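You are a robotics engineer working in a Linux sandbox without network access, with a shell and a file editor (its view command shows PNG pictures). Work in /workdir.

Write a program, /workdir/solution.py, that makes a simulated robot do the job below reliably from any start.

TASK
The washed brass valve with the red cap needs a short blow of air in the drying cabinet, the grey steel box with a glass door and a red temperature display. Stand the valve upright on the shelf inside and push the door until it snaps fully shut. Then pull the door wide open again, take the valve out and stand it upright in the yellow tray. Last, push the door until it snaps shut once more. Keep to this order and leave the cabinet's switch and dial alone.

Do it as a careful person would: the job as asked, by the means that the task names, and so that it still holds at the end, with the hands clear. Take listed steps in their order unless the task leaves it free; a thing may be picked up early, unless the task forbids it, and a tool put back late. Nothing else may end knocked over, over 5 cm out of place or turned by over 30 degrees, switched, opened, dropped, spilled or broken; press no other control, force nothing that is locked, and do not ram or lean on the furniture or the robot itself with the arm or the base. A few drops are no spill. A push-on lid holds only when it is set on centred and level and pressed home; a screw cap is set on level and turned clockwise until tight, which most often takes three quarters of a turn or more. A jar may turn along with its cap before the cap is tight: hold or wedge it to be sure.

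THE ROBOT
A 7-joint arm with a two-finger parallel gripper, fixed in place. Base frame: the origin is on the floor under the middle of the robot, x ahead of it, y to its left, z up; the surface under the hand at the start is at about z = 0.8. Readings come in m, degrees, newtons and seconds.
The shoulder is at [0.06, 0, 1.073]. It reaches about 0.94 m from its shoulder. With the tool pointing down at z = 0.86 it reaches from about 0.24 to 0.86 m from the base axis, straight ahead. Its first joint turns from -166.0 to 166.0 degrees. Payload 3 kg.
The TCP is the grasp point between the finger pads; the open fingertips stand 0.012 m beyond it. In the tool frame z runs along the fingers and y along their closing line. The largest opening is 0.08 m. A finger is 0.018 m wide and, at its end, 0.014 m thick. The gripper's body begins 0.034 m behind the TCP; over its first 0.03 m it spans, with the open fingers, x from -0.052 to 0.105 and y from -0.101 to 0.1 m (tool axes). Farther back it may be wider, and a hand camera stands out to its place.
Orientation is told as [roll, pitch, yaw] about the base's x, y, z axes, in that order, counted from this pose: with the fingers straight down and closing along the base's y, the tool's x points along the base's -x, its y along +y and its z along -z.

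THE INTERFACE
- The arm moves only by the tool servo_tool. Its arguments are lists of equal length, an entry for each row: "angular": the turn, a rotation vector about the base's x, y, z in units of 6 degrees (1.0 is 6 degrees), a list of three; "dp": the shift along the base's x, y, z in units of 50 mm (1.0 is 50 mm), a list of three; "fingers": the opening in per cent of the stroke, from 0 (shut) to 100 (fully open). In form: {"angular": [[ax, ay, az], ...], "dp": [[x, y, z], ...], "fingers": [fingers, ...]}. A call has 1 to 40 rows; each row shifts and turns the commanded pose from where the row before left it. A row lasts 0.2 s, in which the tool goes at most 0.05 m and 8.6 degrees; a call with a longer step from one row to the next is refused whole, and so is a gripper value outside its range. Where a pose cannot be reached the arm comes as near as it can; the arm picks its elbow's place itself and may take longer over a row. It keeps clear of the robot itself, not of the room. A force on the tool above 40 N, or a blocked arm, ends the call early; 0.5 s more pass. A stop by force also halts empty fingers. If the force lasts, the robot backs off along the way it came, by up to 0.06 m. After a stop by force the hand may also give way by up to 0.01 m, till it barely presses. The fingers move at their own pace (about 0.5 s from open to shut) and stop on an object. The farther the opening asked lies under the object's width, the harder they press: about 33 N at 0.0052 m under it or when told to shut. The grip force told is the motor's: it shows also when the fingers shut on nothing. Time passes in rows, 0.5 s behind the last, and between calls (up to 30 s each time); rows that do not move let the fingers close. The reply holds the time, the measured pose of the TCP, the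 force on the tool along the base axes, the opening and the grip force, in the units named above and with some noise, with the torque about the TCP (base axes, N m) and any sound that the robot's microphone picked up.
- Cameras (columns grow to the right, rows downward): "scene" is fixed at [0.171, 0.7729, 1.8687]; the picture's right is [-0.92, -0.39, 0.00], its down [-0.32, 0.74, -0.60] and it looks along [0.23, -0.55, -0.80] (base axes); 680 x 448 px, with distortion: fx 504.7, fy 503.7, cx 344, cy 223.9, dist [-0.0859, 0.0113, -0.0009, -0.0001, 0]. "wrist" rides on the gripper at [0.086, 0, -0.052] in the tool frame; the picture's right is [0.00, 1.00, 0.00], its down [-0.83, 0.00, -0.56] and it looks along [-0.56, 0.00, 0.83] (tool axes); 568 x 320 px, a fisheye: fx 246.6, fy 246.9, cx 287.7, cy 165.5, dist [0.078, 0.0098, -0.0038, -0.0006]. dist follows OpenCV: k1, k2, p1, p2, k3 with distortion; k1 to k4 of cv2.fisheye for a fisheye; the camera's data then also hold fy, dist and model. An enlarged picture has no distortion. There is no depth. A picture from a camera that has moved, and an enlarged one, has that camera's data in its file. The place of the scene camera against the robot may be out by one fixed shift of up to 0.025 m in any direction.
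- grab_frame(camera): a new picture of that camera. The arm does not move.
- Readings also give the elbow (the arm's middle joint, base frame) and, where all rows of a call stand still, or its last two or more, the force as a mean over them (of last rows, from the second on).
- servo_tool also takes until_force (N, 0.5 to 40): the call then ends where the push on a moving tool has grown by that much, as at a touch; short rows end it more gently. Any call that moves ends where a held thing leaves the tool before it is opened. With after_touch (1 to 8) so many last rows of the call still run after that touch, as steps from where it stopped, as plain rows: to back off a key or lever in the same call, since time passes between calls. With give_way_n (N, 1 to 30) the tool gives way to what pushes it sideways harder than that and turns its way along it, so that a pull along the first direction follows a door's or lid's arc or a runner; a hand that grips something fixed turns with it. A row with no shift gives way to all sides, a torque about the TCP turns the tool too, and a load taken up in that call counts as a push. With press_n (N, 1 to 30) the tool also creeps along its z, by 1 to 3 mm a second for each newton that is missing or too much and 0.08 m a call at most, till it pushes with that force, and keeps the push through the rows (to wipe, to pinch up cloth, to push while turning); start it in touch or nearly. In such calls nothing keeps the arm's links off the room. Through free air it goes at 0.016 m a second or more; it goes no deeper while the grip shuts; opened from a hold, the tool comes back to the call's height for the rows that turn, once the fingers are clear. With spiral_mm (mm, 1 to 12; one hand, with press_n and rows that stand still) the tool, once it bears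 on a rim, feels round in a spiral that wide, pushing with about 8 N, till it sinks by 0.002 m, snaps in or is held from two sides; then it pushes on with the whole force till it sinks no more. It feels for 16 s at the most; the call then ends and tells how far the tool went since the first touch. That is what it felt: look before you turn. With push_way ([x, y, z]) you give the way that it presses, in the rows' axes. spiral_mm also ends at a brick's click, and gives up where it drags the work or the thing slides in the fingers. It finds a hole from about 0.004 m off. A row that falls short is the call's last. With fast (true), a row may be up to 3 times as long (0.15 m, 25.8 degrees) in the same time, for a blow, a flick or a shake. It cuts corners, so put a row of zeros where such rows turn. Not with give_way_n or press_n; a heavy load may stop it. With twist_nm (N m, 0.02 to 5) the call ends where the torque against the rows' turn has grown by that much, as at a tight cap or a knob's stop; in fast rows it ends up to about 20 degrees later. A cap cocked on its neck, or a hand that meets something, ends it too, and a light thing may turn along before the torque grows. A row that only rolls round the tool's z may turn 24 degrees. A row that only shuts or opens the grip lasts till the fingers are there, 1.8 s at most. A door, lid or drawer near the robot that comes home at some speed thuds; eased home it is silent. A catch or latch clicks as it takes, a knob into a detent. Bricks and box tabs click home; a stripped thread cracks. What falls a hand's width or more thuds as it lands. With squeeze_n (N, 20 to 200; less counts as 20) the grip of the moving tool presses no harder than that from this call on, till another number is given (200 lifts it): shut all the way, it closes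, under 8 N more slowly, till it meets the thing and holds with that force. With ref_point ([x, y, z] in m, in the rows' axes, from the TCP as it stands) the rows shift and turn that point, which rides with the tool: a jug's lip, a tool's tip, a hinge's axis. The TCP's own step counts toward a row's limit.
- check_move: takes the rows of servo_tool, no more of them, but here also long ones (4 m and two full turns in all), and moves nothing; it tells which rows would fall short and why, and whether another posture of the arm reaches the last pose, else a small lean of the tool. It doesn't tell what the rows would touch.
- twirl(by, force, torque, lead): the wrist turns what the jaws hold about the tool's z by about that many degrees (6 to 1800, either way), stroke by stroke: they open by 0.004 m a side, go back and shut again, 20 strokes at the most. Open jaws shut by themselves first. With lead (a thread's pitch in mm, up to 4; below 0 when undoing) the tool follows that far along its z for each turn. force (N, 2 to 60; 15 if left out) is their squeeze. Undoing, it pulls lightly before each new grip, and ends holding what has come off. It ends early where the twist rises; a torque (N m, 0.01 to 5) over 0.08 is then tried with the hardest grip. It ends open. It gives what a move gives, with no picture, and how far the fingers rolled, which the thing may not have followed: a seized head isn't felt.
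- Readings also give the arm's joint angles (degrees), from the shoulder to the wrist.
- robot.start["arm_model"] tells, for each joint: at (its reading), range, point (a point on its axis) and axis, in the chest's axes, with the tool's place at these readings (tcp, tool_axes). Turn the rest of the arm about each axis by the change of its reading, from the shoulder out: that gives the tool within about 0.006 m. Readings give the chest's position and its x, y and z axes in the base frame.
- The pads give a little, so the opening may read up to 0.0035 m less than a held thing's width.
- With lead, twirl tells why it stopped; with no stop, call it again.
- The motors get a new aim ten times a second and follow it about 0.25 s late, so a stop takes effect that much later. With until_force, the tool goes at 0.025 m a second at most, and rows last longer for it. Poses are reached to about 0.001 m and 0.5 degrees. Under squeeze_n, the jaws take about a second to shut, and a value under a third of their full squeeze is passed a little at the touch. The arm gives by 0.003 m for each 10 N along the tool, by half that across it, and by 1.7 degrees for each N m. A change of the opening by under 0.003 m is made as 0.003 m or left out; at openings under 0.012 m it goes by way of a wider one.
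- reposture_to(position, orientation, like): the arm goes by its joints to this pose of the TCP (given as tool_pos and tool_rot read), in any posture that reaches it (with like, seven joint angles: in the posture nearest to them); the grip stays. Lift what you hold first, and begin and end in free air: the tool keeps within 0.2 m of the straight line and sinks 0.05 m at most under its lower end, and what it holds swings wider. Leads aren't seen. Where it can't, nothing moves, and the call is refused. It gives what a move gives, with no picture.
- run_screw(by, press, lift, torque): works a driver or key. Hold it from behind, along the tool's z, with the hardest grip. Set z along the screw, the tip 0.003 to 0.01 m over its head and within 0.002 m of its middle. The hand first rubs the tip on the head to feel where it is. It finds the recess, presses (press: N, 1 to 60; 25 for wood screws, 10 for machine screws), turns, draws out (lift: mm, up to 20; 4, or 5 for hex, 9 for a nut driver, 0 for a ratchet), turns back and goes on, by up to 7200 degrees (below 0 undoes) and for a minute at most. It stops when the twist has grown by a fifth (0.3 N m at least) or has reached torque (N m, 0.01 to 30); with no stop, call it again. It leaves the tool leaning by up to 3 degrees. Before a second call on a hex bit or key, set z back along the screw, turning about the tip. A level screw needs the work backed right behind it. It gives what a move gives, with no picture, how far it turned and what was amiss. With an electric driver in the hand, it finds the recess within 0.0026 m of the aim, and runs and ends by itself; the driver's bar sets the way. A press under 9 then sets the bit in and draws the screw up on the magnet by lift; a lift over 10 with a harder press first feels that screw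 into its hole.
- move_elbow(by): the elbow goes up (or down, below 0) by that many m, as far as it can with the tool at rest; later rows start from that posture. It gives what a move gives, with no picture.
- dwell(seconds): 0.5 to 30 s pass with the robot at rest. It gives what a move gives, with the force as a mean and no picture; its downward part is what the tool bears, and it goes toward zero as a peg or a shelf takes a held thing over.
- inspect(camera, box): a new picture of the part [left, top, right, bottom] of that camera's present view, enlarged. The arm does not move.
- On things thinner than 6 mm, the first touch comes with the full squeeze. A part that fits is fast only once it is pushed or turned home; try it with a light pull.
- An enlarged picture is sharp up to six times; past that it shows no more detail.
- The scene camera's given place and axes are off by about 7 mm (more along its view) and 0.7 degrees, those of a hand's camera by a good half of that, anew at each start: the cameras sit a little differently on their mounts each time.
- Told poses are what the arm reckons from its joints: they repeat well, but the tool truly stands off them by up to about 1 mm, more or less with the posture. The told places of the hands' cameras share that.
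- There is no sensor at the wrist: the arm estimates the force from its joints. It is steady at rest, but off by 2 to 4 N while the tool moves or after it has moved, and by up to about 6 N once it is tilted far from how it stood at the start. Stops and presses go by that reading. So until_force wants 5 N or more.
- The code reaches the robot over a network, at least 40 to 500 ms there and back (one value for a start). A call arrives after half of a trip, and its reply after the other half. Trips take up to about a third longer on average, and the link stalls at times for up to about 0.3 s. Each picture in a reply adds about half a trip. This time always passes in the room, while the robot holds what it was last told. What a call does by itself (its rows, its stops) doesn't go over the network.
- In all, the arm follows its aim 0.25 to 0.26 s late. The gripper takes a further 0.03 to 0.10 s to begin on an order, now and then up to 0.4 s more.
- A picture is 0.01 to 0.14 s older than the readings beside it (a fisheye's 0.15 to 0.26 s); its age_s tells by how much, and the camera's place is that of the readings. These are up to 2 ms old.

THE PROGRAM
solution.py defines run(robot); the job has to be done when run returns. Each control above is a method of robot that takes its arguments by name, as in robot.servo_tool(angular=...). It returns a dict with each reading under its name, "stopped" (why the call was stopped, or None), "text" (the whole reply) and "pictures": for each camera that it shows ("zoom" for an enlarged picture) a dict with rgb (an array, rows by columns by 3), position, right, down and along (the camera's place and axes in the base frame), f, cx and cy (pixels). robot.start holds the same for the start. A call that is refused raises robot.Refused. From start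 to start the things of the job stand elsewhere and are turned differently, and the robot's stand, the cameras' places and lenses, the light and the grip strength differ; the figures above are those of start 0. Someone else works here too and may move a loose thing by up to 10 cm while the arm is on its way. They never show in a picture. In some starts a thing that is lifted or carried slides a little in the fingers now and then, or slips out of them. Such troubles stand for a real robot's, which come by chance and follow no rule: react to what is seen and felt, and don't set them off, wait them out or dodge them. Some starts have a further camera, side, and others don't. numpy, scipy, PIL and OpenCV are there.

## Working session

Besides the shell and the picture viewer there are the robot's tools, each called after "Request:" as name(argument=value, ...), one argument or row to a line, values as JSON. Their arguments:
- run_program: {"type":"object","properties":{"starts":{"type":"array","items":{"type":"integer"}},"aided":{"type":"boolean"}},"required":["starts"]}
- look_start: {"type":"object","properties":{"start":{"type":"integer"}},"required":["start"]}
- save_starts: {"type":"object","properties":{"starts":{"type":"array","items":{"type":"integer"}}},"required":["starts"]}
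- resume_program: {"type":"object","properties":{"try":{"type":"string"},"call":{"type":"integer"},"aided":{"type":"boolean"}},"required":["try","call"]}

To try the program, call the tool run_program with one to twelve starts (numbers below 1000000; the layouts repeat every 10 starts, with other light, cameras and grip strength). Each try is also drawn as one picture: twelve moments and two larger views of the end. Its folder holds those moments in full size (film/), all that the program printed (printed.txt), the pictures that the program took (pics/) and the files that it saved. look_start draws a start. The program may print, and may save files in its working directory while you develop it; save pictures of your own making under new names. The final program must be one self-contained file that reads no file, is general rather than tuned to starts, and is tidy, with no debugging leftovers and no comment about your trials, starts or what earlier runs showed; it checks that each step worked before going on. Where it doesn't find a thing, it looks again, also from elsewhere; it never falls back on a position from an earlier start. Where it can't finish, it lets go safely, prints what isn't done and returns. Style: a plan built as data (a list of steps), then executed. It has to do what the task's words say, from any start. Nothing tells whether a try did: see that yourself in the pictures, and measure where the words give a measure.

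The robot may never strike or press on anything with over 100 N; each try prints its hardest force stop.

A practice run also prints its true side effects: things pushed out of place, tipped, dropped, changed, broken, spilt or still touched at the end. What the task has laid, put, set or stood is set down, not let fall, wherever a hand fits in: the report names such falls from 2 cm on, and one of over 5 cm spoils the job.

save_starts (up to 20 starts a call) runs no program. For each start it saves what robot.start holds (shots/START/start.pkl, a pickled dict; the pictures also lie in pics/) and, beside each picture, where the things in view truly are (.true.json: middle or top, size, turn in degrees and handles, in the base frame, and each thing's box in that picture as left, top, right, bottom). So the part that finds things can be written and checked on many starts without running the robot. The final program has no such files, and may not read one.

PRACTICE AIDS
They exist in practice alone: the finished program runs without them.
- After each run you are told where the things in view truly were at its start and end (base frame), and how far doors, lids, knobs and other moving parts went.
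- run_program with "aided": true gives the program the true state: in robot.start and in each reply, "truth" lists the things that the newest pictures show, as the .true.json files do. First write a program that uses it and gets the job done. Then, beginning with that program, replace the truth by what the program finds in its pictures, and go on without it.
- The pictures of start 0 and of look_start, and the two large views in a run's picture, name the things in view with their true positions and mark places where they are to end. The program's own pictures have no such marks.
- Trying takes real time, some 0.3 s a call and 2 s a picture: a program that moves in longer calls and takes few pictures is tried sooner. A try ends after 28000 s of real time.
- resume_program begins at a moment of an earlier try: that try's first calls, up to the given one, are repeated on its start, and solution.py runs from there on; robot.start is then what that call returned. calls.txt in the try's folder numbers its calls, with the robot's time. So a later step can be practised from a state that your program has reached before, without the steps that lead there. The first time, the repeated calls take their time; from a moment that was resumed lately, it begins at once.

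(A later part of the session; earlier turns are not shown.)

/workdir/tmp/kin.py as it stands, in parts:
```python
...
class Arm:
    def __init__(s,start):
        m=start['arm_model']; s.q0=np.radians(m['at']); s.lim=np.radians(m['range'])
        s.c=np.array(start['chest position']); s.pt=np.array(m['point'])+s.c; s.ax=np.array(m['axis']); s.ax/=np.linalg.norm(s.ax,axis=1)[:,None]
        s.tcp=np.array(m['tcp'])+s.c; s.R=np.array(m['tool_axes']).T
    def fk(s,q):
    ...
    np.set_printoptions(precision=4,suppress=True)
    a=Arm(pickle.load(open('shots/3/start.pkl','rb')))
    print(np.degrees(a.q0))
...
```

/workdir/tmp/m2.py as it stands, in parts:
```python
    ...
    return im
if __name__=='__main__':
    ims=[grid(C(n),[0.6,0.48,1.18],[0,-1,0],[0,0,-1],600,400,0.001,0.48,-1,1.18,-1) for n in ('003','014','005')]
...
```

View /workdir/tmp/a.png

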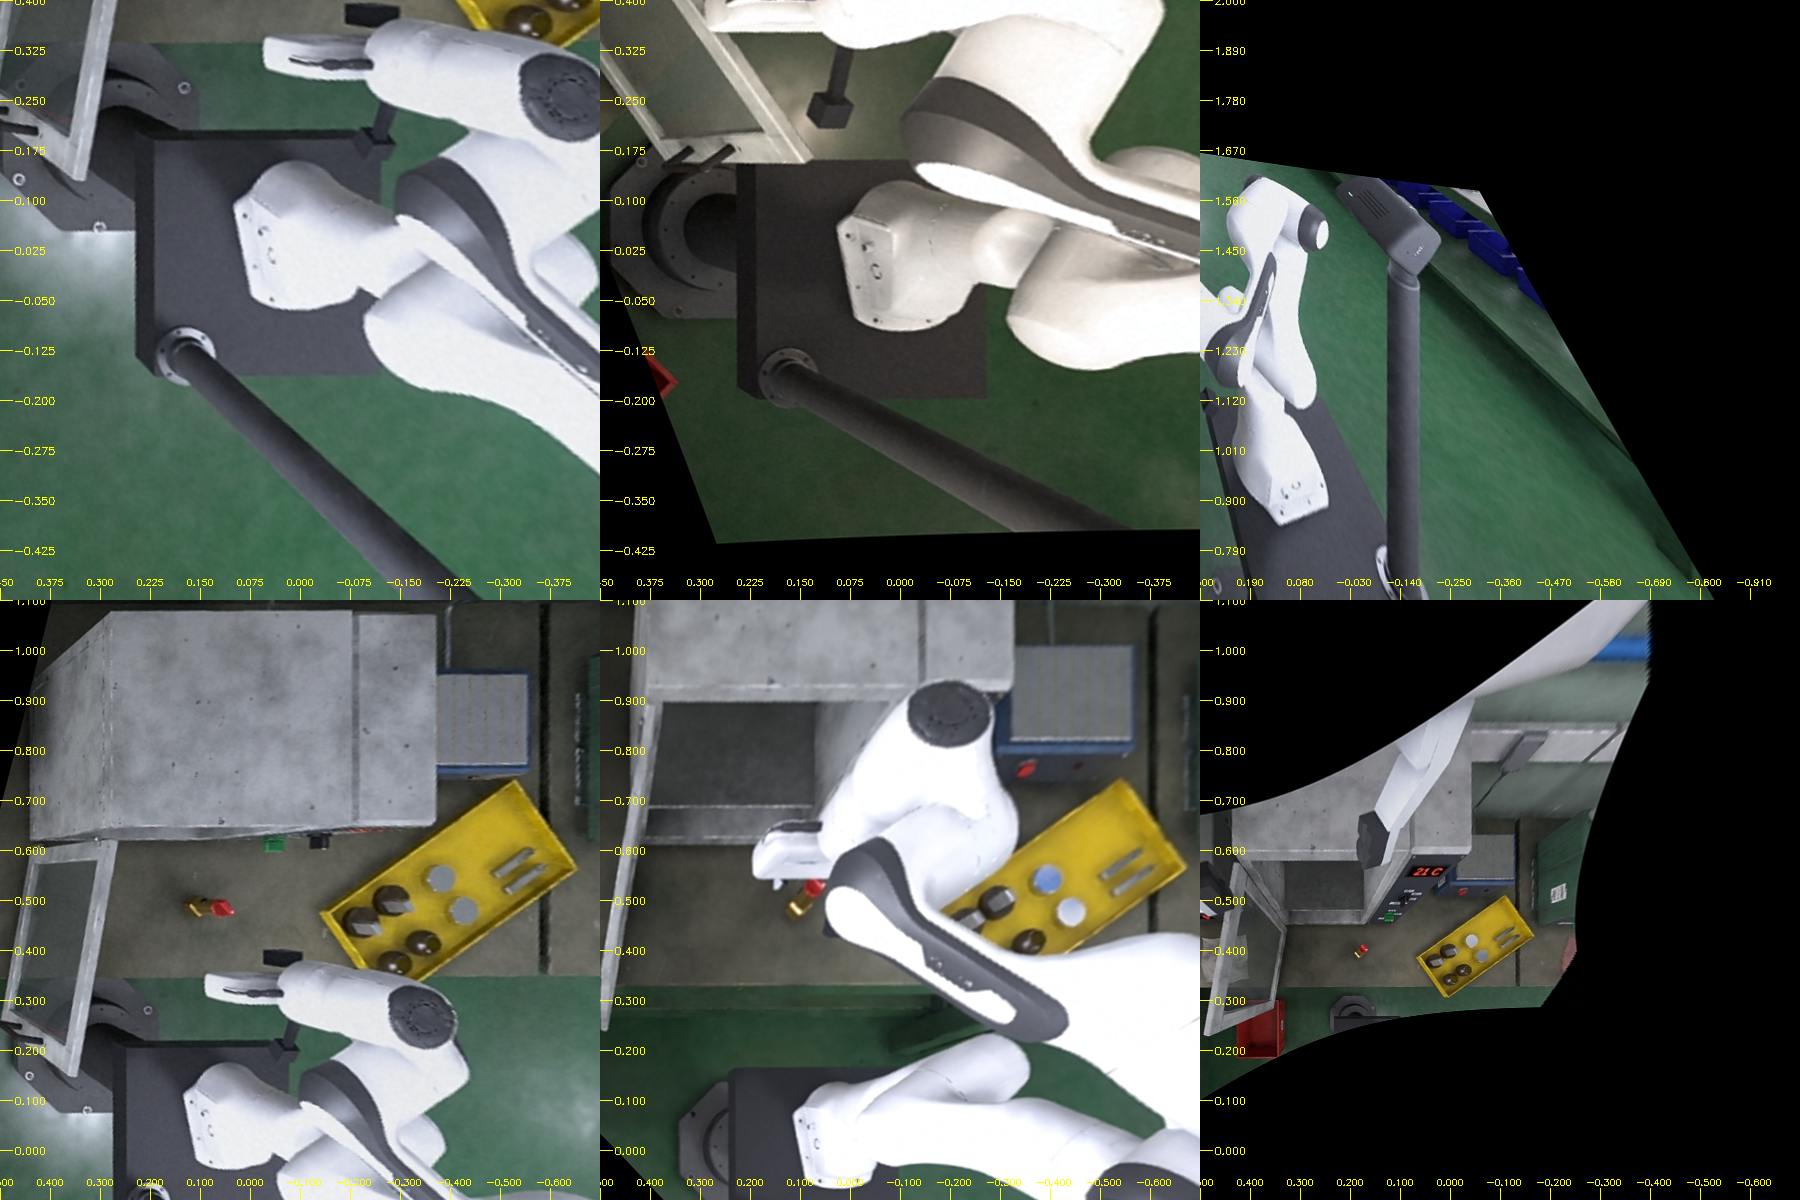

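```bash
mkdir -p /workdir/src && cd /workdir && cat > src/a_head.py <<'E'
"""Dry the brass valve in the drying cabinet and stand it in the yellow tray.

The wrist camera finds the cabinet, its door, the valve and the tray. For each step a
family of routes is played through on a model of the arm and the room, and the one with
the most room to spare is driven. The job itself is the list PLAN at the end of the file.

Lengths are in metres and angles in degrees. The cabinet frame has its origin on the bench
under the door's hinge, x into the cabinet, y to the left of it and z up.
"""
from dataclasses import dataclass, field
from itertools import product

import cv2
import numpy as np
from scipy.optimize import least_squares
from scipy.spatial.transform import Rotation

UP = np.array([0.0, 0.0, 1.0])
BENCH_Z = 0.8                # rough height of the bench, refined from the pictures
TRAVEL_Z = 1.33              # the hand changes posture at this height, over everything

# The cabinet, in its own frame; boxes are (x0, x1, y0, y1, z0, z1).
FRONT_X = 0.017
SHELF_Z = 0.086
SHELF_MIDDLE_Y = -0.18
BENCH_EDGE_X = -0.263
CABINET_BOXES = np.array([
    (FRONT_X, 0.32, -0.025, 0.0, 0.0, 0.36),        # left wall
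    (0.015, 0.32, -0.49, -0.335, 0.0, 0.36),        # right wall and control panel
    (FRONT_X, 0.32, -0.36, 0.0, 0.335, 0.36),       # roof
    (0.28, 0.32, -0.36, 0.0, 0.0, 0.36),            # back wall
    (-0.022, FRONT_X, -0.455, -0.397, 0.07, 0.24),  # switch and dial, with a margin
])
FLOOR_BOXES = np.array([
    (BENCH_EDGE_X, 0.6, -2.0, 2.0, -0.15, 0.0),     # bench
    (FRONT_X, 0.32, -0.36, 0.0, 0.0, 0.026),        # sill
    (0.037, 0.32, -0.36, 0.0, 0.0, SHELF_Z),        # shelf
])
NEIGHBOUR_BOXES = np.array([
    (0.0, 0.6, 0.08, 1.0, 0.0, 0.3),                # the back of the bench holds other gear
    (0.14, 0.6, -1.05, -0.49, 0.0, 0.12),
    (0.0, 0.6, -2.0, -1.05, 0.0, 0.3),
])

# The door, in a frame that turns with it: along from the hinge, outward, up.
DOOR_BOX = np.array([(0.0, 0.36, -0.016, 0.0, 0.007, 0.355)])
HANDLE_ALONG, HANDLE_OUT = 0.338, 0.039
HANDLE_BOX = np.array([(0.332, 0.344, 0.0, 0.044, 0.12, 0.24)])

# The valve, measured from its foot.
VALVE_HEIGHT = 0.116
CAP_RADIUS = 0.017
BARREL_WIDTH = 0.03
GRIP_HEIGHT = 0.071

TRAY_SIZE = np.array([0.444, 0.204])
TRAY_FLOOR_Z, TRAY_RIM_Z, TRAY_PARTS_Z = 0.004, 0.03, 0.07

OPEN, SHUT = 0.08, 0.0


class Trouble(Exception):
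    """A step did not work out."""


def about_z(angle):
    c, s = np.cos(np.radians(angle)), np.sin(np.radians(angle))
    return np.array([[c, -s, 0.0], [s, c, 0.0], [0.0, 0.0, 1.0]])


def level(heading):
    """The level unit vector with this heading."""
    return about_z(heading)[:, 0]


def heading_of(vector):
    return np.degrees(np.arctan2(vector[1], vector[0]))


def wrap(angle):
    return (angle + 180.0) % 360.0 - 180.0


@dataclass
class Cabinet:
    """Where the cabinet stands in the base frame, and how far its door is open."""
    origin: np.ndarray
    yaw: float
    door: float = 0.0

    def to_base(self, points):
        return np.asarray(points, float) @ about_z(self.yaw).T + self.origin

    def from_base(self, points):
        return (np.asarray(points, float) - self.origin) @ about_z(self.yaw)

    def on_door(self, points, door):
        """Base-frame places of (along, outward, up) points with the door at this angle."""
        c, s = np.cos(np.radians(door)), np.sin(np.radians(door))
        axes = np.array([[-s, -c, 0.0], [-c, s, 0.0], [0.0, 0.0, 1.0]])
        return self.to_base(np.asarray(points, float) @ axes)


E
cat > src/b_plan.py <<'E'
# ---------------------------------------------------------------- the arm and its routes

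# A waypoint is a row of numbers. Heading and pitch give the way the fingers point (pitch 90
# is straight down); with roll 180 the camera rides on top of the hand, with roll 0 under it.
HEADING, PITCH, ROLL, OPENING, DOOR, CONTACT = range(3, 9)
FREE, AT_VALVE, CARRYING, AT_DOOR = range(4)


def waypoint(position, heading, pitch, roll, opening, door, contact=FREE):
    return np.array([*position, heading, pitch, roll, opening, door, contact], float)


def changed(point, shift=0.0, **columns):
    """A copy of a waypoint, shifted and with some of its columns replaced."""
    names = {"z": 2, "heading": HEADING, "pitch": PITCH, "opening": OPENING, "door": DOOR,
             "contact": CONTACT}
    point = point.copy()
    point[:3] += shift
    for name, value in columns.items():
        point[names[name]] = value
    return point


def tool_axes(points):
    """The tool's x, y and z as matrix columns, for one waypoint or an array of them."""
    heading, pitch, roll = (np.radians(points[..., k]) for k in (HEADING, PITCH, ROLL))
    z = np.stack([np.cos(heading) * np.cos(pitch), np.sin(heading) * np.cos(pitch),
                  -np.sin(pitch)], -1)
    left = np.stack([-np.sin(heading), np.cos(heading), np.zeros_like(heading)], -1)
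    y = np.cos(roll)[..., None] * left - np.sin(roll)[..., None] * np.cross(left, z)
    return np.stack([np.cross(y, z), y, z], -1)


def backed(point, distance, **columns):
    """A waypoint drawn back along the fingers."""
    return changed(point, -distance * tool_axes(point)[:, 2], **columns)


def steps_between(a, b, length, angle):
    change = b - a
    turn = np.linalg.norm(change[..., HEADING:OPENING], axis=-1)
    shift = np.linalg.norm(change[..., :3], axis=-1)
    return max(1, int(np.ceil(np.max(np.maximum(shift / length, turn / angle)) - 1e-6)))


def rotation_vectors(matrices):
    return Rotation.from_matrix(matrices).as_rotvec()


# Spheres (x, y, z, radius) that cover the arm when all joints read zero, from the shoulder,
# each with the number of joints that move it.
ARM_SPHERES = np.array([
    (1, 0, -0.07, 0, 0.06), (2, 0, 0.07, 0, 0.06),
    (2, 0, 0, 0.12, 0.06), (2, 0, 0, 0.18, 0.06), (3, 0, 0, 0.25, 0.06),
    (3, 0.082, 0.06, 0.316, 0.056), (4, 0.082, -0.06, 0.316, 0.056), (4, 0, 0, 0.4, 0.06),
    (5, 0, 0, 0.47, 0.06), (5, 0, 0.05, 0.52, 0.045), (5, 0, 0.08, 0.57, 0.036),
    (5, 0, 0.09, 0.62, 0.036), (5, 0, 0.08, 0.7, 0.055), (5, 0, 0.02, 0.7, 0.055),
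    (6, -0.088, 0, 0.655, 0.05), (6, -0.088, 0, 0.7, 0.05), (6, -0.088, 0, 0.74, 0.047),
    (7, -0.088, 0, 0.775, 0.047),
])
WRIST_SPHERES = 6            # the last ones of ARM_SPHERES, which can reach the robot's stand
# Spheres in the tool frame: the gripper's body, the boxes on it and the camera.
BODY_SPHERES = np.array(
    [(x, y, -0.045, 0.012) for x in (-0.01, 0.01) for y in np.linspace(-0.092, 0.092, 9)]
    + [(0, y, -0.078, 0.03) for y in np.linspace(-0.076, 0.076, 5)]
    + [(0, y, -0.12, 0.025) for y in (-0.085, -0.05, 0.05, 0.085)]
    + [(-0.042, y, z, 0.013) for y in (-0.007, 0.007) for z in (-0.048, -0.067)]
    + [(0.091, 0, -0.059, 0.019), (0.06, 0, -0.07, 0.012)])
FINGER_SPHERES = np.array([(0, 0.006, 0.003, 0.011), (0, 0.018, -0.022, 0.012)])
# The robot's own stand as boxes in the base frame: plate, column, mast and the mast's head.
STAND_BOXES = np.array([
    (-0.19, 0.19, -0.14, 0.22, 0.6, 0.745), (-0.01, 0.13, -0.07, 0.07, 0.7, 1.13),
    (-0.18, -0.12, 0.13, 0.19, 0.7, 1.5), (-0.23, -0.02, 0.08, 0.24, 1.42, 1.7),
])


def box_distance(points, boxes):
    """Distance of each point to the nearest of some boxes; below zero inside one."""
    nearest = np.full(points.shape[:-1], np.inf, np.float32)
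    x, y, z = (np.ascontiguousarray(points[..., k], np.float32) for k in range(3))
    for x0, x1, y0, y1, z0, z1 in boxes.astype(np.float32):
        a, b, c = np.maximum(x0 - x, x - x1), np.maximum(y0 - y, y - y1), np.maximum(z0 - z, z - z1)
        outside = np.sqrt(np.maximum(a, 0) ** 2 + np.maximum(b, 0) ** 2 + np.maximum(c, 0) ** 2)
        nearest = np.minimum(nearest, outside + np.minimum(np.maximum(np.maximum(a, b), c), 0))
    return nearest


def post_distance(points, posts):
    """Distance of each point to the nearest of some upright posts (x, y, radius, top)."""
    nearest = np.full(points.shape[:-1], np.inf)
    if len(posts):
        low = points[..., 2] < posts[:, 3].max() + 0.1
        near = points[low][:, None].astype(np.float32)
        posts = posts.astype(np.float32)
        aside = np.hypot(near[..., 0] - posts[:, 0], near[..., 1] - posts[:, 1]) - posts[:, 2]
        above = near[..., 2] - posts[:, 3]
        distance = np.hypot(np.maximum(aside, 0), np.maximum(above, 0))
        nearest[low] = (distance + np.minimum(np.maximum(aside, above), 0)).min(1)
    return nearest


class Arm:
    """Kinematics of the arm, for many postures at once. Joint angles are in radians here."""

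    def __init__(self, start):
        model = start["arm_model"]
        chest = np.array(start["chest position"])
        self.limits = np.radians(model["range"])
        self.points = np.array(model["point"]) + chest
        self.axes = np.array(model["axis"])
        self.axes /= np.linalg.norm(self.axes, axis=1, keepdims=True)
        self.tcp, self.tool = np.array(model["tcp"]) + chest, np.array(model["tool_axes"]).T
        self.shoulder = self.points[0].copy()
        turns, shifts = self.links(-np.radians([model["at"]]))
        self.tcp, self.tool = turns[0, 7] @ self.tcp + shifts[0, 7], turns[0, 7] @ self.tool
        self.points = np.einsum("jab,jb->ja", turns[0, :7], self.points) + shifts[0, :7]
        self.axes = np.einsum("jab,jb->ja", turns[0, :7], self.axes)

    def links(self, q):
        """The turn and shift of each link against the posture that the model holds."""
        turns, shifts = np.empty((len(q), 8, 3, 3)), np.zeros((len(q), 8, 3))
        turns[:, 0] = np.eye(3)
        for j, (point, axis) in enumerate(zip(self.points, self.axes)):
            cross = np.cross(np.eye(3), axis)
            angle = q[:, j, None, None]
            turn = np.eye(3) + np.sin(angle) * cross + (1 - np.cos(angle)) * (cross @ cross)
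            turns[:, j + 1] = turns[:, j] @ turn
            shifts[:, j + 1] = shifts[:, j] + (turns[:, j] - turns[:, j + 1]) @ point
        return turns, shifts

    def pose(self, q):
        turns, shifts = self.links(q)
        return turns[:, 7] @ self.tcp + shifts[:, 7], turns[:, 7] @ self.tool

    def follow(self, q, position, axes, rounds=3):
        """Go to the poses with the least joint motion, as the servo does; also tell the miss."""
        for done in range(rounds + 1):
            turns, shifts = self.links(q)
            tcp = turns[:, 7] @ self.tcp + shifts[:, 7]
            now = turns[:, 7] @ self.tool
            error = np.c_[position - tcp, np.cross(now, axes, axis=1).sum(2) / 2]
            if done == rounds:
                return q, np.linalg.norm(error * [1, 1, 1, 0.2, 0.2, 0.2], axis=1)
            points = np.einsum("njab,jb->nja", turns[:, :7], self.points) + shifts[:, :7]
            spins = np.einsum("njab,jb->nja", turns[:, :7], self.axes)
            jacobian = np.concatenate([np.cross(spins, tcp[:, None] - points), spins], 2)
            normal = jacobian.transpose(0, 2, 1) @ jacobian + 1e-4 * np.eye(6)
            step = (jacobian @ np.linalg.solve(normal, error[..., None]))[..., 0]
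            q = q + np.clip(step, -0.3, 0.3)

    def postures(self, points, swings):
        """Postures for the waypoints, with the elbow swung aside by about these angles."""
        position, axes = points[:, :3], tool_axes(points)
        bearing = np.arctan2(*(position - 0.2 * axes[:, :, 2] - self.shoulder).T[1::-1])
        q = np.tile(np.radians([0.0, -20, 0, 115, 0, 85, 0]), (len(points), 1))
        q[:, 0], q[:, 2] = bearing + np.radians(swings), -np.radians(swings)
        twist = np.degrees(bearing) - points[:, HEADING] - points[:, ROLL]
        middle = np.degrees(self.limits[6].mean())
        q[:, 6] = np.radians(wrap(twist - middle) + middle)
        first_position, first_axes = self.pose(q)
        turn = rotation_vectors(axes @ first_axes.transpose(0, 2, 1))
        for share in np.linspace(0.1, 1, 10):
            between = Rotation.from_rotvec(share * turn).as_matrix() @ first_axes
            q, _ = self.follow(q, first_position + share * (position - first_position), between, 1)
        return q

    def joint_room(self, q):
        """Degrees left to the nearest joint limit, or to a stretched elbow."""
        room = np.minimum(q - self.limits[:, 0], self.limits[:, 1] - q).min(1)
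        return np.minimum(np.degrees(room), np.degrees(q[:, 3]) - 30)

    def spheres(self, q):
        turns, shifts = self.links(q)
        link = ARM_SPHERES[:, 0].astype(int)
        centres = ARM_SPHERES[:, 1:4] + self.shoulder
        return np.einsum("nsab,sb->nsa", turns[:, link], centres) + shifts[:, link]


@dataclass
class Room:
    """What the arm has to keep clear of. Posts are rows of (x, y, radius, top)."""
    cabinet: Cabinet = None
    valve_posts: np.ndarray = field(default_factory=lambda: np.empty((0, 4)))
    tray_posts: np.ndarray = field(default_factory=lambda: np.empty((0, 4)))

    def gaps(self, points, door, floor=True, leaf=True, valve=True):
        """Distance of points [route, sphere] to the things; the flags hold for each route."""
        if self.cabinet is None:
            return points[..., 2] - (BENCH_Z + 0.38)
        local = self.cabinet.from_base(points)
        c, s = np.cos(np.radians(door))[:, None], np.sin(np.radians(door))[:, None]
        x, y, z = local[..., 0], local[..., 1], local[..., 2]
        on_door = np.stack([-s * x - c * y, s * y - c * x, z], -1)
        gap = np.minimum(box_distance(local, np.r_[CABINET_BOXES, NEIGHBOUR_BOXES]),
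                         post_distance(points, self.tray_posts))
        for counts, distance in ((floor, box_distance(local, FLOOR_BOXES)),
                                 (leaf, box_distance(on_door, np.r_[DOOR_BOX, HANDLE_BOX])),
                                 (valve, post_distance(points, self.valve_posts))):
            gap = np.where(np.reshape(counts, (-1, 1)), np.minimum(gap, distance), gap)
        return gap

    def hand_clearance(self, points):
        """The least gap between the things and the hand, with what it carries."""
        axes, door, contact = tool_axes(points), points[:, DOOR], points[:, CONTACT]
        valve = (contact == FREE) | (contact == AT_DOOR)
        body = points[:, None, :3] + BODY_SPHERES[:, :3] @ axes.transpose(0, 2, 1)
        gap = (self.gaps(body, door, valve=valve) - BODY_SPHERES[:, 3]).min(1)
        gap = np.minimum(gap, (box_distance(body, STAND_BOXES) - BODY_SPHERES[:, 3]).min(1) - 0.02)
        for side in (-1, 1):
            spread = side * (FINGER_SPHERES[:, 1] + points[:, OPENING, None] / 2)
            fingers = (points[:, None, :3] + spread[..., None] * axes[:, None, :, 1]
                       + FINGER_SPHERES[:, 2, None] * axes[:, None, :, 2])
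            gaps = self.gaps(fingers, door, leaf=contact != AT_DOOR, valve=valve)
            gaps = (gaps - FINGER_SPHERES[:, 3]).min(1)
            gap = np.minimum(gap, np.where(contact == AT_DOOR, gaps + 0.015, gaps))
        if (contact == CARRYING).any():
            load = points[:, None, :3] + np.outer([-0.055, -0.02, 0.03], UP)
            gaps = self.gaps(load, door, floor=False, valve=False).min(1) - 0.024
            gap = np.where(contact == CARRYING, np.minimum(gap, gaps), gap)
        return gap

    def arm_clearance(self, spheres, door):
        """The least gap between the arm's links and the things or the robot's stand."""
        radii = ARM_SPHERES[:, 4]
        gap = (self.gaps(spheres[:, 2:], door) - radii[2:]).min(1)
        mast = box_distance(spheres[:, 2:], STAND_BOXES[2:]) - radii[2:]
        stand = box_distance(spheres[:, -WRIST_SPHERES:], STAND_BOXES) - radii[-WRIST_SPHERES:]
        return np.minimum(gap, np.minimum(mast.min(1), stand.min(1)) - 0.015)


@dataclass
class Route:
    """Named legs, each a list of waypoints, and the posture to begin them in."""
    legs: dict
    cost: float = 0.0
    posture: np.ndarray = None
    gap: float = 0.0
    joint_room: float = 0.0

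    def __getitem__(self, name):
        return self.legs[name]

    def points(self):
        return np.array([point for leg in self.legs.values() for point in leg])


LEAST_GAP, LEAST_JOINT_ROOM = 0.004, 4.0
ELBOW_SWINGS = (-75, -50, -25, 0, 25, 50, 75)


def rank_routes(arm, room, routes, posture=None, most=250):
    """Those of the routes that can be driven, best first. All must have as many waypoints.

    They begin in the given posture, or else in the one that suits each of them best.
    """
    if not routes:
        return []
    corners = np.array([route.points() for route in routes])
    path = [corners[:, 0]]
    for a, b in zip(corners.transpose(1, 0, 2), corners.transpose(1, 0, 2)[1:]):
        count = steps_between(a, b, 0.03, 8.0)
        for share in np.arange(1, count + 1) / count:
            path.append(a + share * (b - a))
            path[-1][:, CONTACT] = b[:, CONTACT]

    def crowding(gap):
        return np.exp(-np.minimum(gap, 0.2) / 0.012)

    alive = np.arange(len(routes))
    hand_gaps = np.zeros((len(routes), len(path)))
    for k in np.argsort([points[:, 2].mean() for points in path]):
        hand_gaps[alive, k] = room.hand_clearance(path[k][alive])
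        wrist = path[k][alive, :3] - 0.207 * tool_axes(path[k][alive])[:, :, 2]
        reach = np.linalg.norm(wrist - arm.shoulder, axis=1)
        alive = alive[(hand_gaps[alive, k] > LEAST_GAP) & (reach > 0.17) & (reach < 0.805)]
        if not len(alive):
            return []
    own = np.array([route.cost for route in routes])
    promise = own[alive] + crowding(hand_gaps[alive]).max(1)
    alive = alive[np.argsort(promise + np.random.default_rng(0).random(len(alive)))[:most]]

    if posture is None:
        swings = np.tile(ELBOW_SWINGS, len(alive))
        alive = np.repeat(alive, len(ELBOW_SWINGS))
        q = arm.postures(path[0][alive], swings)
    else:
        q = np.tile(np.radians(posture), (len(alive), 1))
    first, _ = arm.follow(q, path[0][alive, :3], tool_axes(path[0][alive]))
    q = first
    tally = np.tile([np.inf, np.inf, 0.0, 0.0], (len(alive), 1))   # gap, joint room, strain, jump
    for k, points in enumerate(path):
        points = points[alive]
        before = q
        q, miss = arm.follow(q, points[:, :3], tool_axes(points), 2)
        gap = np.minimum(room.arm_clearance(arm.spheres(q), points[:, DOOR]), hand_gaps[alive, k])
        joint_room = arm.joint_room(q)
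        tally[:, :2] = np.minimum(tally[:, :2], np.c_[gap, joint_room])
        tally[:, 2] += crowding(gap) + np.exp(-np.maximum(joint_room, 0) / 12)
        tally[:, 3] = np.maximum(tally[:, 3], np.abs(q - before).max(1))
        good = (miss < 0.002) & (gap > LEAST_GAP) & (joint_room > LEAST_JOINT_ROOM)
        alive, q, first, tally = alive[good], q[good], first[good], tally[good]
        if not len(alive):
            return []
    gap, joint_room, strain, jump = tally.T
    cost = (own[alive] + 1.5 * crowding(gap) + np.exp(-joint_room / 12) + 2 * strain / len(path)
            + np.maximum(jump - 0.2, 0))
    return [Route(routes[alive[k]].legs, cost[k], np.degrees(first[k]), gap[k], joint_room[k])
            for k in np.argsort(cost)]


E
cat > src/c_routes.py <<'E'
# ---------------------------------------------------------------- families of routes

ON_TOP = 180.0
GRIP_PITCHES = (15.0, 27.0)
SHELF_SPOT = np.array([0.1, SHELF_MIDDLE_Y, SHELF_Z])
WIDE_OPEN = 95.0


def aloft(point):
    """The waypoint over this one at travelling height, with the fingers pointing well down."""
    return changed(point, z=TRAVEL_Z, pitch=max(point[PITCH], 50.0), contact=FREE)


def outside(cabinet, point, distance):
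    """The waypoint drawn back level along its heading to this far in front of the cabinet."""
    depth = cabinet.from_base(point[:3])[0] - FRONT_X + distance
    slant = np.cos(np.radians(point[HEADING] - cabinet.yaw))
    return changed(point, -depth / slant * level(point[HEADING]))


def grip_at(foot, heading, pitch, door, contact=AT_VALVE):
    """The waypoint that holds the valve by its barrel while it stands at this place."""
    point = waypoint(foot + GRIP_HEIGHT * UP, heading, pitch, ON_TOP, OPEN, door, contact)
    return backed(point, 0.002)


def in_cabinet(cabinet, foot):
    x, y, z = cabinet.from_base(foot)
    return x > FRONT_X and -0.36 < y < 0 and z > SHELF_Z / 2


def pick_legs(cabinet, foot, heading, pitch):
    """The legs that come down to the standing valve, take it and bring it into the open."""
    grip = grip_at(foot, heading, pitch, cabinet.door)
    ready = backed(grip, 0.06, contact=FREE)
    lifted = changed(grip, 0.02 * UP, opening=BARREL_WIDTH, contact=CARRYING)
    if in_cabinet(cabinet, foot):
        view = outside(cabinet, ready, 0.07)
        clear = outside(cabinet, lifted, 0.07)
    else:
        view = changed(ready, 0.08 * UP)
        clear = changed(lifted, z=cabinet.origin[2] + GRIP_HEIGHT + TRAY_PARTS_Z + 0.025)
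    return {"top": [aloft(view)], "view": [view], "ready": [ready], "grip": [grip],
            "lift": [lifted], "clear": [clear]}


def place_legs(cabinet, foot, heading, pitch):
    """The legs that carry the valve to this place, stand it there and leave it."""
    down = changed(grip_at(foot, heading, pitch, cabinet.door, CARRYING), opening=BARREL_WIDTH)
    away = backed(down, 0.06, opening=OPEN, contact=AT_VALVE)
    if in_cabinet(cabinet, foot):
        over = changed(down, 0.022 * UP)
        near = outside(cabinet, over, 0.07)
        back = outside(cabinet, away, 0.07)
    else:
        over = changed(down, 0.022 * UP)
        near = changed(down, z=cabinet.origin[2] + GRIP_HEIGHT + TRAY_PARTS_Z + 0.025)
        back = changed(away, 0.08 * UP)
    return {"near": [near], "over": [over], "down": [down],
            "release": [changed(down, opening=OPEN, contact=AT_VALVE)],
            "back": [away, back], "leave": [aloft(back)]}


def headings_at(arm, cabinet, foot):
    """The ways that the hand may point when it holds the valve at this place."""
    if in_cabinet(cabinet, foot):
        return cabinet.yaw + np.arange(-36.0, 37, 12)
    return heading_of(foot - arm.shoulder) + np.arange(-105.0, 106, 15)


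def carry_routes(arm, cabinet, foot, targets):
    """Routes that move the standing valve to one of the targets, given as (place, cost)."""
    routes = []
    for pitch in GRIP_PITCHES:
        picks = [pick_legs(cabinet, foot, heading, pitch)
                 for heading in headings_at(arm, cabinet, foot)]
        for target, cost in targets:
            for heading in headings_at(arm, cabinet, target):
                place = place_legs(cabinet, target, heading, pitch)
                routes += [Route({**pick, **place},
                                 cost + abs(heading - pick["grip"][0][HEADING]) / 600)
                           for pick in picks]
    return routes


def door_angles(first, last, count=12):
    return np.linspace(first, last, count + 1)


def edge_routes(arm, cabinet, goal):
    """Routes that swing the door to this angle with shut fingers behind its top rail."""
    side = 1.0 if goal < cabinet.door else -1.0
    face = 0.0 if side > 0 else DOOR_BOX[0, 2]
    height = DOOR_BOX[0, 5] - 0.011
    routes = []
    for first_along, last_along, pitch, roll, twist in product(
            (0.2, 0.26, 0.32), (0.26, 0.32), (90.0, 75.0), (0.0, ON_TOP), (-40.0, 0.0, 40.0)):
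        sweep = []
        for door in door_angles(cabinet.door + 6 * side, goal):
            along = first_along + (last_along - first_along) * len(sweep) / 12
            position = cabinet.on_door([along, face + 0.012 * side, height], door)
            heading = heading_of(position - arm.shoulder) + twist
            swung = min(door, cabinet.door) if side > 0 else max(door, cabinet.door)
            sweep.append(waypoint(position, heading, pitch, roll, SHUT, swung, AT_DOOR))
        off = changed(sweep[-1], cabinet.on_door([0, 0.025 * side, 0], goal) - cabinet.origin)
        legs = {"top": [aloft(sweep[0])], "ready": [changed(sweep[0], contact=FREE)],
                "sweep": sweep[1:], "off": [off], "leave": [aloft(off)]}
        routes.append(Route(legs, 0.5 * (0.32 - first_along) + 6 * (0.32 - last_along)))
    return routes


def handle_routes(cabinet, goal):
    """Routes that take the handle and pull the door to this angle; the bar turns in the grip."""
    routes = []
    for first_slant, last_slant, (pitch, roll, height) in product(
            (-12.0, 0.0, 12.0, 24.0), (0.0, 15.0, 30.0, 45.0, 60.0),
            ((5.0, ON_TOP, 0.19), (20.0, ON_TOP, 0.2), (15.0, 0.0, 0.2), (35.0, 0.0, 0.21))):
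        pull = []
        for door in door_angles(cabinet.door, goal):
            slant = first_slant + (last_slant - first_slant) * len(pull) / 12
            position = cabinet.on_door([HANDLE_ALONG, HANDLE_OUT, height], door)
            pull.append(waypoint(position, cabinet.yaw - door + slant, pitch, roll, 0.01, door,
                                 AT_DOOR))
        grip = changed(pull[0], opening=0.045)
        view = backed(grip, 0.09, contact=FREE)
        loose = changed(pull[-1], opening=0.035)
        off = changed(loose, -0.07 * level(loose[HEADING]))
        legs = {"top": [aloft(view)], "view": [view], "grip": [grip], "pull": pull[1:],
                "release": [loose], "off": [off], "leave": [aloft(off)]}
        routes.append(Route(legs, (abs(first_slant) + abs(last_slant - first_slant)) / 400))
    return routes


E
cat > tmp/feas.py <<'E'
import sys,pickle,time
for f in('a_head','b_plan','c_routes'): exec(open(f'src/{f}.py').read())
np.set_printoptions(precision=3,suppress=True,linewidth=170)
arm=Arm(pickle.load(open('shots/3/start.pkl','rb')))
L=[((.455,.582),45,(-.207,-.2),(-.093,-.735,293)),((.794,-.031),-45,(-.177,-.228),(-.103,-.611,-90)),((.384,.653),45,(-.206,-.204),(-.13,-.747,465)),
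((.865,-.101),-45,(-.234,-.25),(-.156,-.665,93)),((.829,.005),-45,(-.165,-.19),(-.161,-.743,84)),((.583,.44),0,(-.116,-.329),(-.088,-.838,-55)),
((.455,.582),45,(-.211,-.292),(-.135,-.793,452)),((.384,.653),45,(-.168,-.052),(-.116,-.675,456)),((.384,.653),45,(-.12,-.267),(-.086,-.833,259)),((.583,.44),0,(-.212,-.134),(-.089,-.742,-111))]
def rep(n,rs,t,f):
    print('  ',n,len(rs),'%.1fs'%(time.time()-t),*(('cost %.2f gap %.3f jr %.0f'%(rs[0].cost,rs[0].gap,rs[0].joint_room),f(rs[0]),rs[0].posture.round()) if rs else ['NONE']))
if __name__=='__main__':
  for i,(o,yaw,v,tr) in enumerate(L):
    c=Cabinet(np.array([*o,0.8]),yaw,100.); foot=c.to_base([*v,0]); print(i)
    room=Room(c,np.array([[*foot[:2],0.02,0.916]]))
    t=time.time(); rep('in',rank_routes(arm,room,carry_routes(arm,c,foot,[(c.to_base(SHELF_SPOT),0)])),t,lambda r:(r['grip'][0][3:5]-[yaw,0],r['down'][0][3]-yaw))
    room=Room(c)
    t=time.time(); rep('push',rank_routes(arm,room,edge_routes(arm,c,0)),t,lambda r:(r['sweep'][0][3:6],np.linalg.norm(r['sweep'][0][:2]-o).round(2),np.linalg.norm(r['sweep'][-1][:2]-o).round(2)))
    c.door=0
    t=time.time(); rep('pull',rank_routes(arm,room,handle_routes(c,95)),t,lambda r:(r['grip'][0][3:6]-[yaw,0,0],r['release'][0][3]-yaw+95))
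    c.door=95
    tg=[(c.to_base(np.array([tr[0],tr[1],0.004])+a*level(tr[2])+b*level(tr[2]+90)),0) for a,b in((0.13,0.04),(0.13,-0.04),(0.06,0))]
    t=time.time(); rep('out',rank_routes(arm,room,carry_routes(arm,c,c.to_base(SHELF_SPOT),tg)),t,lambda r:(r['grip'][0][3:5]-[yaw,0],r['down'][0][3]-yaw,r['down'][0][:2]))
E
python3 tmp/feas.py
```

```text
0
   in 0 0.4s NONE
   push 26 0.2s cost 0.86 gap 0.018 jr 25 (array([71.152, 75.   ,  0.   ]), np.float64(0.32), np.float64(0.32)) [100. -27. -17. 111. -10.  81.   8.]
   pull 0 0.2s NONE
   out 0 0.1s NONE
1
   in 44 0.4s cost 0.37 gap 0.030 jr 32 (array([-38.521,  15.   ]), np.float64(0.0)) [ 69. -26. -38. 105. -53. 111. -73.]
   push 46 0.2s cost 0.74 gap 0.017 jr 35 (array([-17.282,  75.   ,   0.   ]), np.float64(0.32), np.float64(0.32)) [ 68.  20. -56.  66.   9.  89.  33.]
   pull 0 0.2s NONE
   out 56 0.9s cost 0.90 gap 0.030 jr 13 (array([ 0., 15.]), np.float64(-76.50502588067117), array([ 0.17 , -0.452])) [  37.  -16.  -36.  106.  -42.   62. -123.]
2
   in 1 0.4s cost 1.85 gap 0.010 jr 8 (array([-11.62,  27.  ]), np.float64(-12.0)) [  88.  -46.  -21.  131.  -42.   63. -135.]
   push 2 0.2s cost 1.49 gap 0.007 jr 28 (array([122.195,  75.   ,   0.   ]), np.float64(0.32), np.float64(0.32)) [109. -15. -23.  99.   4.  83. -39.]
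   pull 0 0.2s NONE
   out 35 0.5s cost 1.10 gap 0.013 jr 26 (array([-12.,  27.]), np.float64(-69.24818272115954), array([0.686, 0.064])) [ 103.   -6.  -45.   99.  -26.   50. -146.]
3
   in 58 0.4s cost 0.39 gap 0.030 jr 36 (array([-43.642,  15.   ]), np.float64(0.0)) [ 52. -19. -32. 102. -49. 105. -78.]
   push 58 0.2s cost 0.79 gap 0.018 jr 24 (array([14.432, 75.   ,  0.   ]), np.float64(0.32), np.float64(0.32)) [ 34.  24. -29.  54.  13.  89.  -5.]
   pull 0 0.1s NONE
   out 257 1.1s cost 0.44 gap 0.030 jr 35 (array([ 0., 15.]), np.float64(-95.15033597252011), array([ 0.343, -0.336])) [  12.    2.  -24.   92.  -24.   54. -139.]
4
   in 74 0.4s cost 0.30 gap 0.030 jr 41 (array([-31.402,  15.   ]), np.float64(0.0)) [ 81. -14. -50.  95. -50. 104. -79.]
   push 32 0.2s cost 0.94 gap 0.015 jr 23 (array([24.481, 75.   ,  0.   ]), np.float64(0.32), np.float64(0.32)) [ 43.  25. -29.  53.  14.  90.  -5.]
   pull 0 0.1s NONE
   out 130 1.0s cost 0.59 gap 0.026 jr 27 (array([ 0., 15.]), np.float64(-99.99690653892864), array([ 0.267, -0.293])) [  44.   -9.  -41.  100.  -39.   62. -122.]
5
   in 30 0.3s cost 0.59 gap 0.023 jr 33 (array([-74.745,  27.   ]), np.float64(-12.0)) [ 97. -21. -42.  99. -49. 120. -62.]
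   push 37 0.2s cost 1.16 gap 0.012 jr 22 (array([67.175, 75.   ,  0.   ]), np.float64(0.32), np.float64(0.32)) [142.  -8. -68.  88.  -9.  80.   5.]
   pull 0 0.1s NONE
   out 0 0.4s NONE
6
   in 0 0.4s NONE
   push 26 0.2s cost 0.86 gap 0.018 jr 25 (array([71.152, 75.   ,  0.   ]), np.float64(0.32), np.float64(0.32)) [100. -27. -17. 111. -10.  81.   8.]
   pull 0 0.2s NONE
   out 4 0.4s cost 1.79 gap 0.012 jr 10 (array([-12.,  27.]), np.float64(-91.14817253558903), array([ 0.797, -0.014])) [  69.   -7.  -23.  102.  -15.   45. -160.]
7
   in 0 0.3s NONE
   push 2 0.2s cost 1.49 gap 0.007 jr 28 (array([122.195,  75.   ,   0.   ]), np.float64(0.32), np.float64(0.32)) [109. -15. -23.  99.   4.  83. -39.]
   pull 0 0.2s NONE
   out 24 0.4s cost 1.10 gap 0.013 jr 26 (array([-12.,  27.]), np.float64(-61.31557192390762), array([0.651, 0.145])) [ 103.   -6.  -45.   99.  -26.   50. -146.]
8
   in 10 0.3s cost 0.86 gap 0.019 jr 26 (array([-33.445,  27.   ]), np.float64(-12.0)) [ 101.  -30.  -36.  114.  -52.   70. -117.]
   push 2 0.2s cost 1.49 gap 0.007 jr 28 (array([122.195,  75.   ,   0.   ]), np.float64(0.32), np.float64(0.32)) [109. -15. -23.  99.   4.  83. -39.]
   pull 0 0.2s NONE
   out 0 0.2s NONE
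9
   in 0 0.3s NONE
   push 37 0.2s cost 1.16 gap 0.012 jr 22 (array([67.175, 75.   ,  0.   ]), np.float64(0.32), np.float64(0.32)) [142.  -8. -68.  88.  -9.  80.   5.]
   pull 0 0.2s NONE
   out 51 0.6s cost 1.09 gap 0.026 jr 11 (array([ 0., 15.]), np.float64(-109.44143542989978), array([ 0.411, -0.407])) [  85.  -29.  -38.  114.  -50.   66. -122.]
```

```bash
cd /workdir && cat > tmp/diag.py <<'E'
import sys; sys.argv=['x']
src=open('tmp/feas.py').read().split("if __name__")[0]; exec(src)
def trace(route,room,q=None,swing=0):
    pts=route.points(); names=[n for n,l in route.legs.items() for _ in l]
    q=arm.postures(pts[:1],np.array([swing])) if q is None else np.radians([q])
    for a,b,n in zip(np.r_[pts[:1],pts],pts,names):
        c=steps_between(a,b,.03,8); hg=9;ag=9;ms=0;jr=999
        for s in np.arange(1,c+1)/c:
            p=(a+s*(b-a))[None]; p[0,CONTACT]=b[CONTACT]
            q,m=arm.follow(q,p[:,:3],tool_axes(p),2); hg=min(hg,room.hand_clearance(p)[0]); ag=min(ag,room.arm_clearance(arm.spheres(q),p[:,DOOR])[0]); ms=max(ms,m[0]); jr=min(jr,arm.joint_room(q)[0])
        print('%8s'%n,b[:8].round(2),'hand %.3f arm %.3f miss %.4f jr %.0f'%(hg,ag,ms,jr),np.degrees(q[0]).round())
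def lay(i,door=100.):
    o,yaw,v,tr=L[i]; c=Cabinet(np.array([*o,0.8]),yaw,door); return c,c.to_base([*v,0])
if __name__=='__main__':
    c,foot=lay(5,0.); rs=handle_routes(c,95); trace(rs[20+12],Room(c))
    c,foot=lay(2); rs=rank_routes(arm,Room(c),edge_routes(arm,c,0)); trace(rs[0],Room(c),rs[0].posture)
    c,foot=lay(0); room=Room(c,np.array([[*foot[:2],0.02,0.916]]))
    r=Route({**pick_legs(c,foot,10,27),**place_legs(c,c.to_base(SHELF_SPOT),33,27)}); trace(r,room,swing=50)
E
python3 tmp/diag.py
```

```text
     top [  0.45   0.1    1.33   0.    50.   180.     0.04   0.  ] hand 0.203 arm 0.026 miss 0.0000 jr 38 [  17.  -47.    1.  136.  -13.   53. -158.]
    view [  0.45   0.1    1.     0.     5.   180.     0.04   0.  ] hand 0.074 arm -0.060 miss 0.0003 jr -39 [ -78.  -63.  114.  174.   26.  -72. -119.]
    grip [  0.54   0.1    0.99   0.     5.   180.     0.04   0.  ] hand 0.027 arm 0.041 miss 0.0000 jr -38 [ -91.  -68.  112.  159.   18.  -69. -119.]
    pull [  0.5    0.11   0.99  -4.17   5.   180.     0.01   7.92] hand 0.027 arm 0.042 miss 0.0000 jr -33 [ -79.  -66.  114.  167.   28.  -62. -120.]
    pull [  0.45   0.13   0.99  -8.33   5.   180.     0.01  15.83] hand 0.027 arm 0.005 miss 0.0000 jr -24 [ -63.  -64.  118.  172.   44.  -50. -125.]
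    pull [  0.41   0.15   0.99 -12.5    5.   180.     0.01  23.75] hand 0.026 arm -0.063 miss 0.0003 jr -9 [ -44.  -68.  122.  171.   69.  -31. -137.]
    pull [  0.37   0.17   0.99 -16.67   5.   180.     0.01  31.67] hand 0.026 arm -0.077 miss 0.0082 jr -0 [ -40.  -61.  124.  160.  109.  -33. -178.]
    pull [  0.34   0.2    0.99 -20.83   5.   180.     0.01  39.58] hand 0.025 arm -0.047 miss 0.0002 jr -14 [ -44.  -52.  128.  150.  120.  -47. -193.]
    pull [  0.31   0.24   0.99 -25.     5.   180.     0.01  47.5 ] hand 0.025 arm -0.026 miss 0.0000 jr -25 [ -48.  -48.  132.  141.  128.  -58. -202.]
    pull [  0.28   0.28   0.99 -29.17   5.   180.     0.01  55.42] hand 0.025 arm -0.017 miss 0.0000 jr -33 [ -52.  -49.  135.  130.  134.  -66. -209.]
    pull [  0.26   0.32   0.99 -33.33   5.   180.     0.01  63.33] hand 0.024 arm -0.005 miss 0.0000 jr -42 [ -57.  -51.  138.  118.  139.  -75. -215.]
    pull [  0.25   0.37   0.99 -37.5    5.   180.     0.01  71.25] hand 0.024 arm 0.005 miss 0.0000 jr -50 [ -63.  -55.  141.  105.  142.  -83. -221.]
    pull [  0.24   0.41   0.99 -41.67   5.   180.     0.01  79.17] hand 0.024 arm 0.018 miss 0.0000 jr -59 [ -69.  -61.  143.   88.  145.  -92. -226.]
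    pull [  0.24   0.46   0.99 -45.83   5.   180.     0.01  87.08] hand 0.024 arm 0.042 miss 0.0001 jr -70 [ -78.  -70.  145.   66.  146. -103. -233.]
    pull [  0.25   0.51   0.99 -50.     5.   180.     0.01  95.  ] hand 0.024 arm -0.017 miss 0.0965 jr -100 [-103.  -97.  158.   14.  126. -133. -255.]
 release [  0.25   0.51   0.99 -50.     5.   180.     0.04  95.  ] hand 0.024 arm 0.010 miss 0.0570 jr -98 [-101.  -94.  173.   14.  116. -131. -250.]
     off [  0.2    0.56   0.99 -50.     5.   180.     0.04  95.  ] hand 0.048 arm -0.030 miss 0.1378 jr -110 [-122.  -86.  253.   48.   93. -142. -205.]
   leave [  0.2    0.56   1.33 -50.    50.   180.     0.04  95.  ] hand 0.052 arm -0.068 miss 0.3340 jr -111 [ -90.  -78.  214.   31.   83. -144. -242.]
     top [  0.1    0.51   1.33 125.69  75.     0.     0.   100.  ] hand 0.160 arm 0.007 miss 0.0000 jr 55 [109. -15. -23.  99.   4.  83. -39.]
   ready [  0.1    0.51   1.14 125.69  75.     0.     0.   100.  ] hand 0.026 arm 0.008 miss 0.0000 jr 46 [108. -17. -24. 128.   4.  56. -42.]
   sweep [  0.12   0.47   1.14 122.19  75.     0.     0.    97.17] hand 0.018 arm 0.022 miss 0.0000 jr 40 [105. -24. -23. 134.   0.  56. -40.]
   sweep [  0.16   0.43   1.14 117.41  75.     0.     0.    88.33] hand 0.018 arm 0.042 miss 0.0000 jr 35 [101. -31. -24. 139.  -3.  57. -37.]
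   sweep [  0.19   0.4    1.14 111.46  75.     0.     0.    79.5 ] hand 0.018 arm 0.061 miss 0.0000 jr 32 [ 96. -35. -25. 142.  -6.  58. -35.]
   sweep [  0.23   0.37   1.14 104.73  75.     0.     0.    70.67] hand 0.018 arm 0.070 miss 0.0000 jr 30 [ 91. -38. -26. 144.  -8.  59. -33.]
   sweep [ 0.28  0.35  1.14 97.88 75.    0.    0.   61.83] hand 0.018 arm 0.070 miss 0.0000 jr 31 [ 87. -38. -29. 143. -10.  59. -31.]
   sweep [ 0.33  0.34  1.14 91.61 75.    0.    0.   53.  ] hand 0.018 arm 0.070 miss 0.0000 jr 32 [ 85. -35. -32. 140. -11.  58. -31.]
   sweep [ 0.38  0.33  1.14 86.43 75.    0.    0.   44.17] hand 0.018 arm 0.070 miss 0.0000 jr 36 [ 84. -30. -36. 136. -10.  57. -32.]
   sweep [ 0.43  0.34  1.14 82.52 75.    0.    0.   35.33] hand 0.018 arm 0.071 miss 0.0000 jr 41 [ 85. -24. -41. 130.  -7.  56. -34.]
   sweep [ 0.47  0.35  1.14 79.85 75.    0.    0.   26.5 ] hand 0.018 arm 0.050 miss 0.0000 jr 48 [ 88. -15. -47. 123.  -2.  56. -38.]
   sweep [ 0.52  0.36  1.14 78.28 75.    0.    0.   17.67] hand 0.018 arm 0.042 miss 0.0000 jr 56 [ 90.  -3. -54. 113.   9.  58. -46.]
   sweep [ 0.56  0.39  1.14 77.61 75.    0.    0.    8.83] hand 0.019 arm 0.050 miss 0.0000 jr 66 [ 87.  12. -56. 102.  23.  63. -54.]
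   sweep [ 0.6   0.42  1.14 77.67 75.    0.    0.    0.  ] hand 0.013 arm 0.066 miss 0.0000 jr 59 [ 78.  24. -53.  89.  32.  69. -58.]
     off [ 0.58  0.4   1.14 77.67 75.    0.    0.    0.  ] hand 0.018 arm 0.066 miss 0.0000 jr 65 [ 83.  18. -55.  95.  29.  66. -57.]
   leave [ 0.58  0.4   1.33 77.67 75.    0.    0.    0.  ] hand 0.024 arm 0.066 miss 0.0001 jr 28 [ 69.  25. -54.  58.  33.  97. -52.]
     top [  0.4    0.28   1.33  10.    50.   180.     0.08 100.  ] hand 0.212 arm 0.100 miss 0.0000 jr 47 [  83.  -42.  -21.  127.  -48.   71. -120.]
    view [  0.4    0.28   0.98  10.    27.   180.     0.08 100.  ] hand 0.046 arm 0.029 miss 0.0000 jr 13 [  73.  -18.  -26.  161. -120.   45.  -39.]
   ready [  0.4    0.28   0.9   10.    27.   180.     0.08 100.  ] hand 0.039 arm 0.013 miss 0.0000 jr 14 [  76.   -1.  -27.  158. -129.   47.  -20.]
    grip [  0.45   0.29   0.87  10.    27.   180.     0.08 100.  ] hand 0.043 arm 0.037 miss 0.0000 jr 21 [  74.   11.  -28.  149. -136.   43.  -12.]
    lift [  0.45   0.29   0.89  10.    27.   180.     0.03 100.  ] hand 0.063 arm 0.046 miss 0.0000 jr 24 [  74.    7.  -29.  150. -135.   42.  -16.]
   clear [  0.45   0.29   0.97  10.    27.   180.     0.03 100.  ] hand 0.069 arm 0.022 miss 0.0000 jr 22 [  73.   -7.  -31.  152. -127.   39.  -33.]
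    near [  0.52   0.44   0.98  33.    27.   180.     0.03 100.  ] hand 0.025 arm 0.027 miss 0.0000 jr 6 [  70.   16.  -27.  119. -158.   17.  -10.]
    over [  0.65   0.52   0.98  33.    27.   180.     0.03 100.  ] hand 0.025 arm 0.012 miss 0.0000 jr 4 [  58.   43.  -23.   77. -158.   -0.   -5.]
    down [  0.65   0.52   0.96  33.    27.   180.     0.03 100.  ] hand 0.025 arm 0.012 miss 0.0000 jr 5 [  57.   44.  -22.   78. -159.    2.   -4.]
 release [  0.65   0.52   0.96  33.    27.   180.     0.08 100.  ] hand 0.025 arm 0.012 miss 0.0000 jr 5 [  57.   44.  -22.   78. -159.    2.   -4.]
    back [  0.61   0.5    0.99  33.    27.   180.     0.08 100.  ] hand 0.023 arm 0.038 miss 0.0000 jr 4 [  62.   32.  -24.   94. -160.    6.   -5.]
    back [  0.52   0.44   0.99  33.    27.   180.     0.08 100.  ] hand 0.024 arm 0.073 miss 0.0000 jr 4 [  72.   16.  -29.  119. -158.   16.  -10.]
   leave [  0.52   0.44   1.33  33.    50.   180.     0.08 100.  ] hand 0.025 arm 0.040 miss 0.0981 jr -48 [  73.   46. -104.   42. -114.  -81.  -11.]
```

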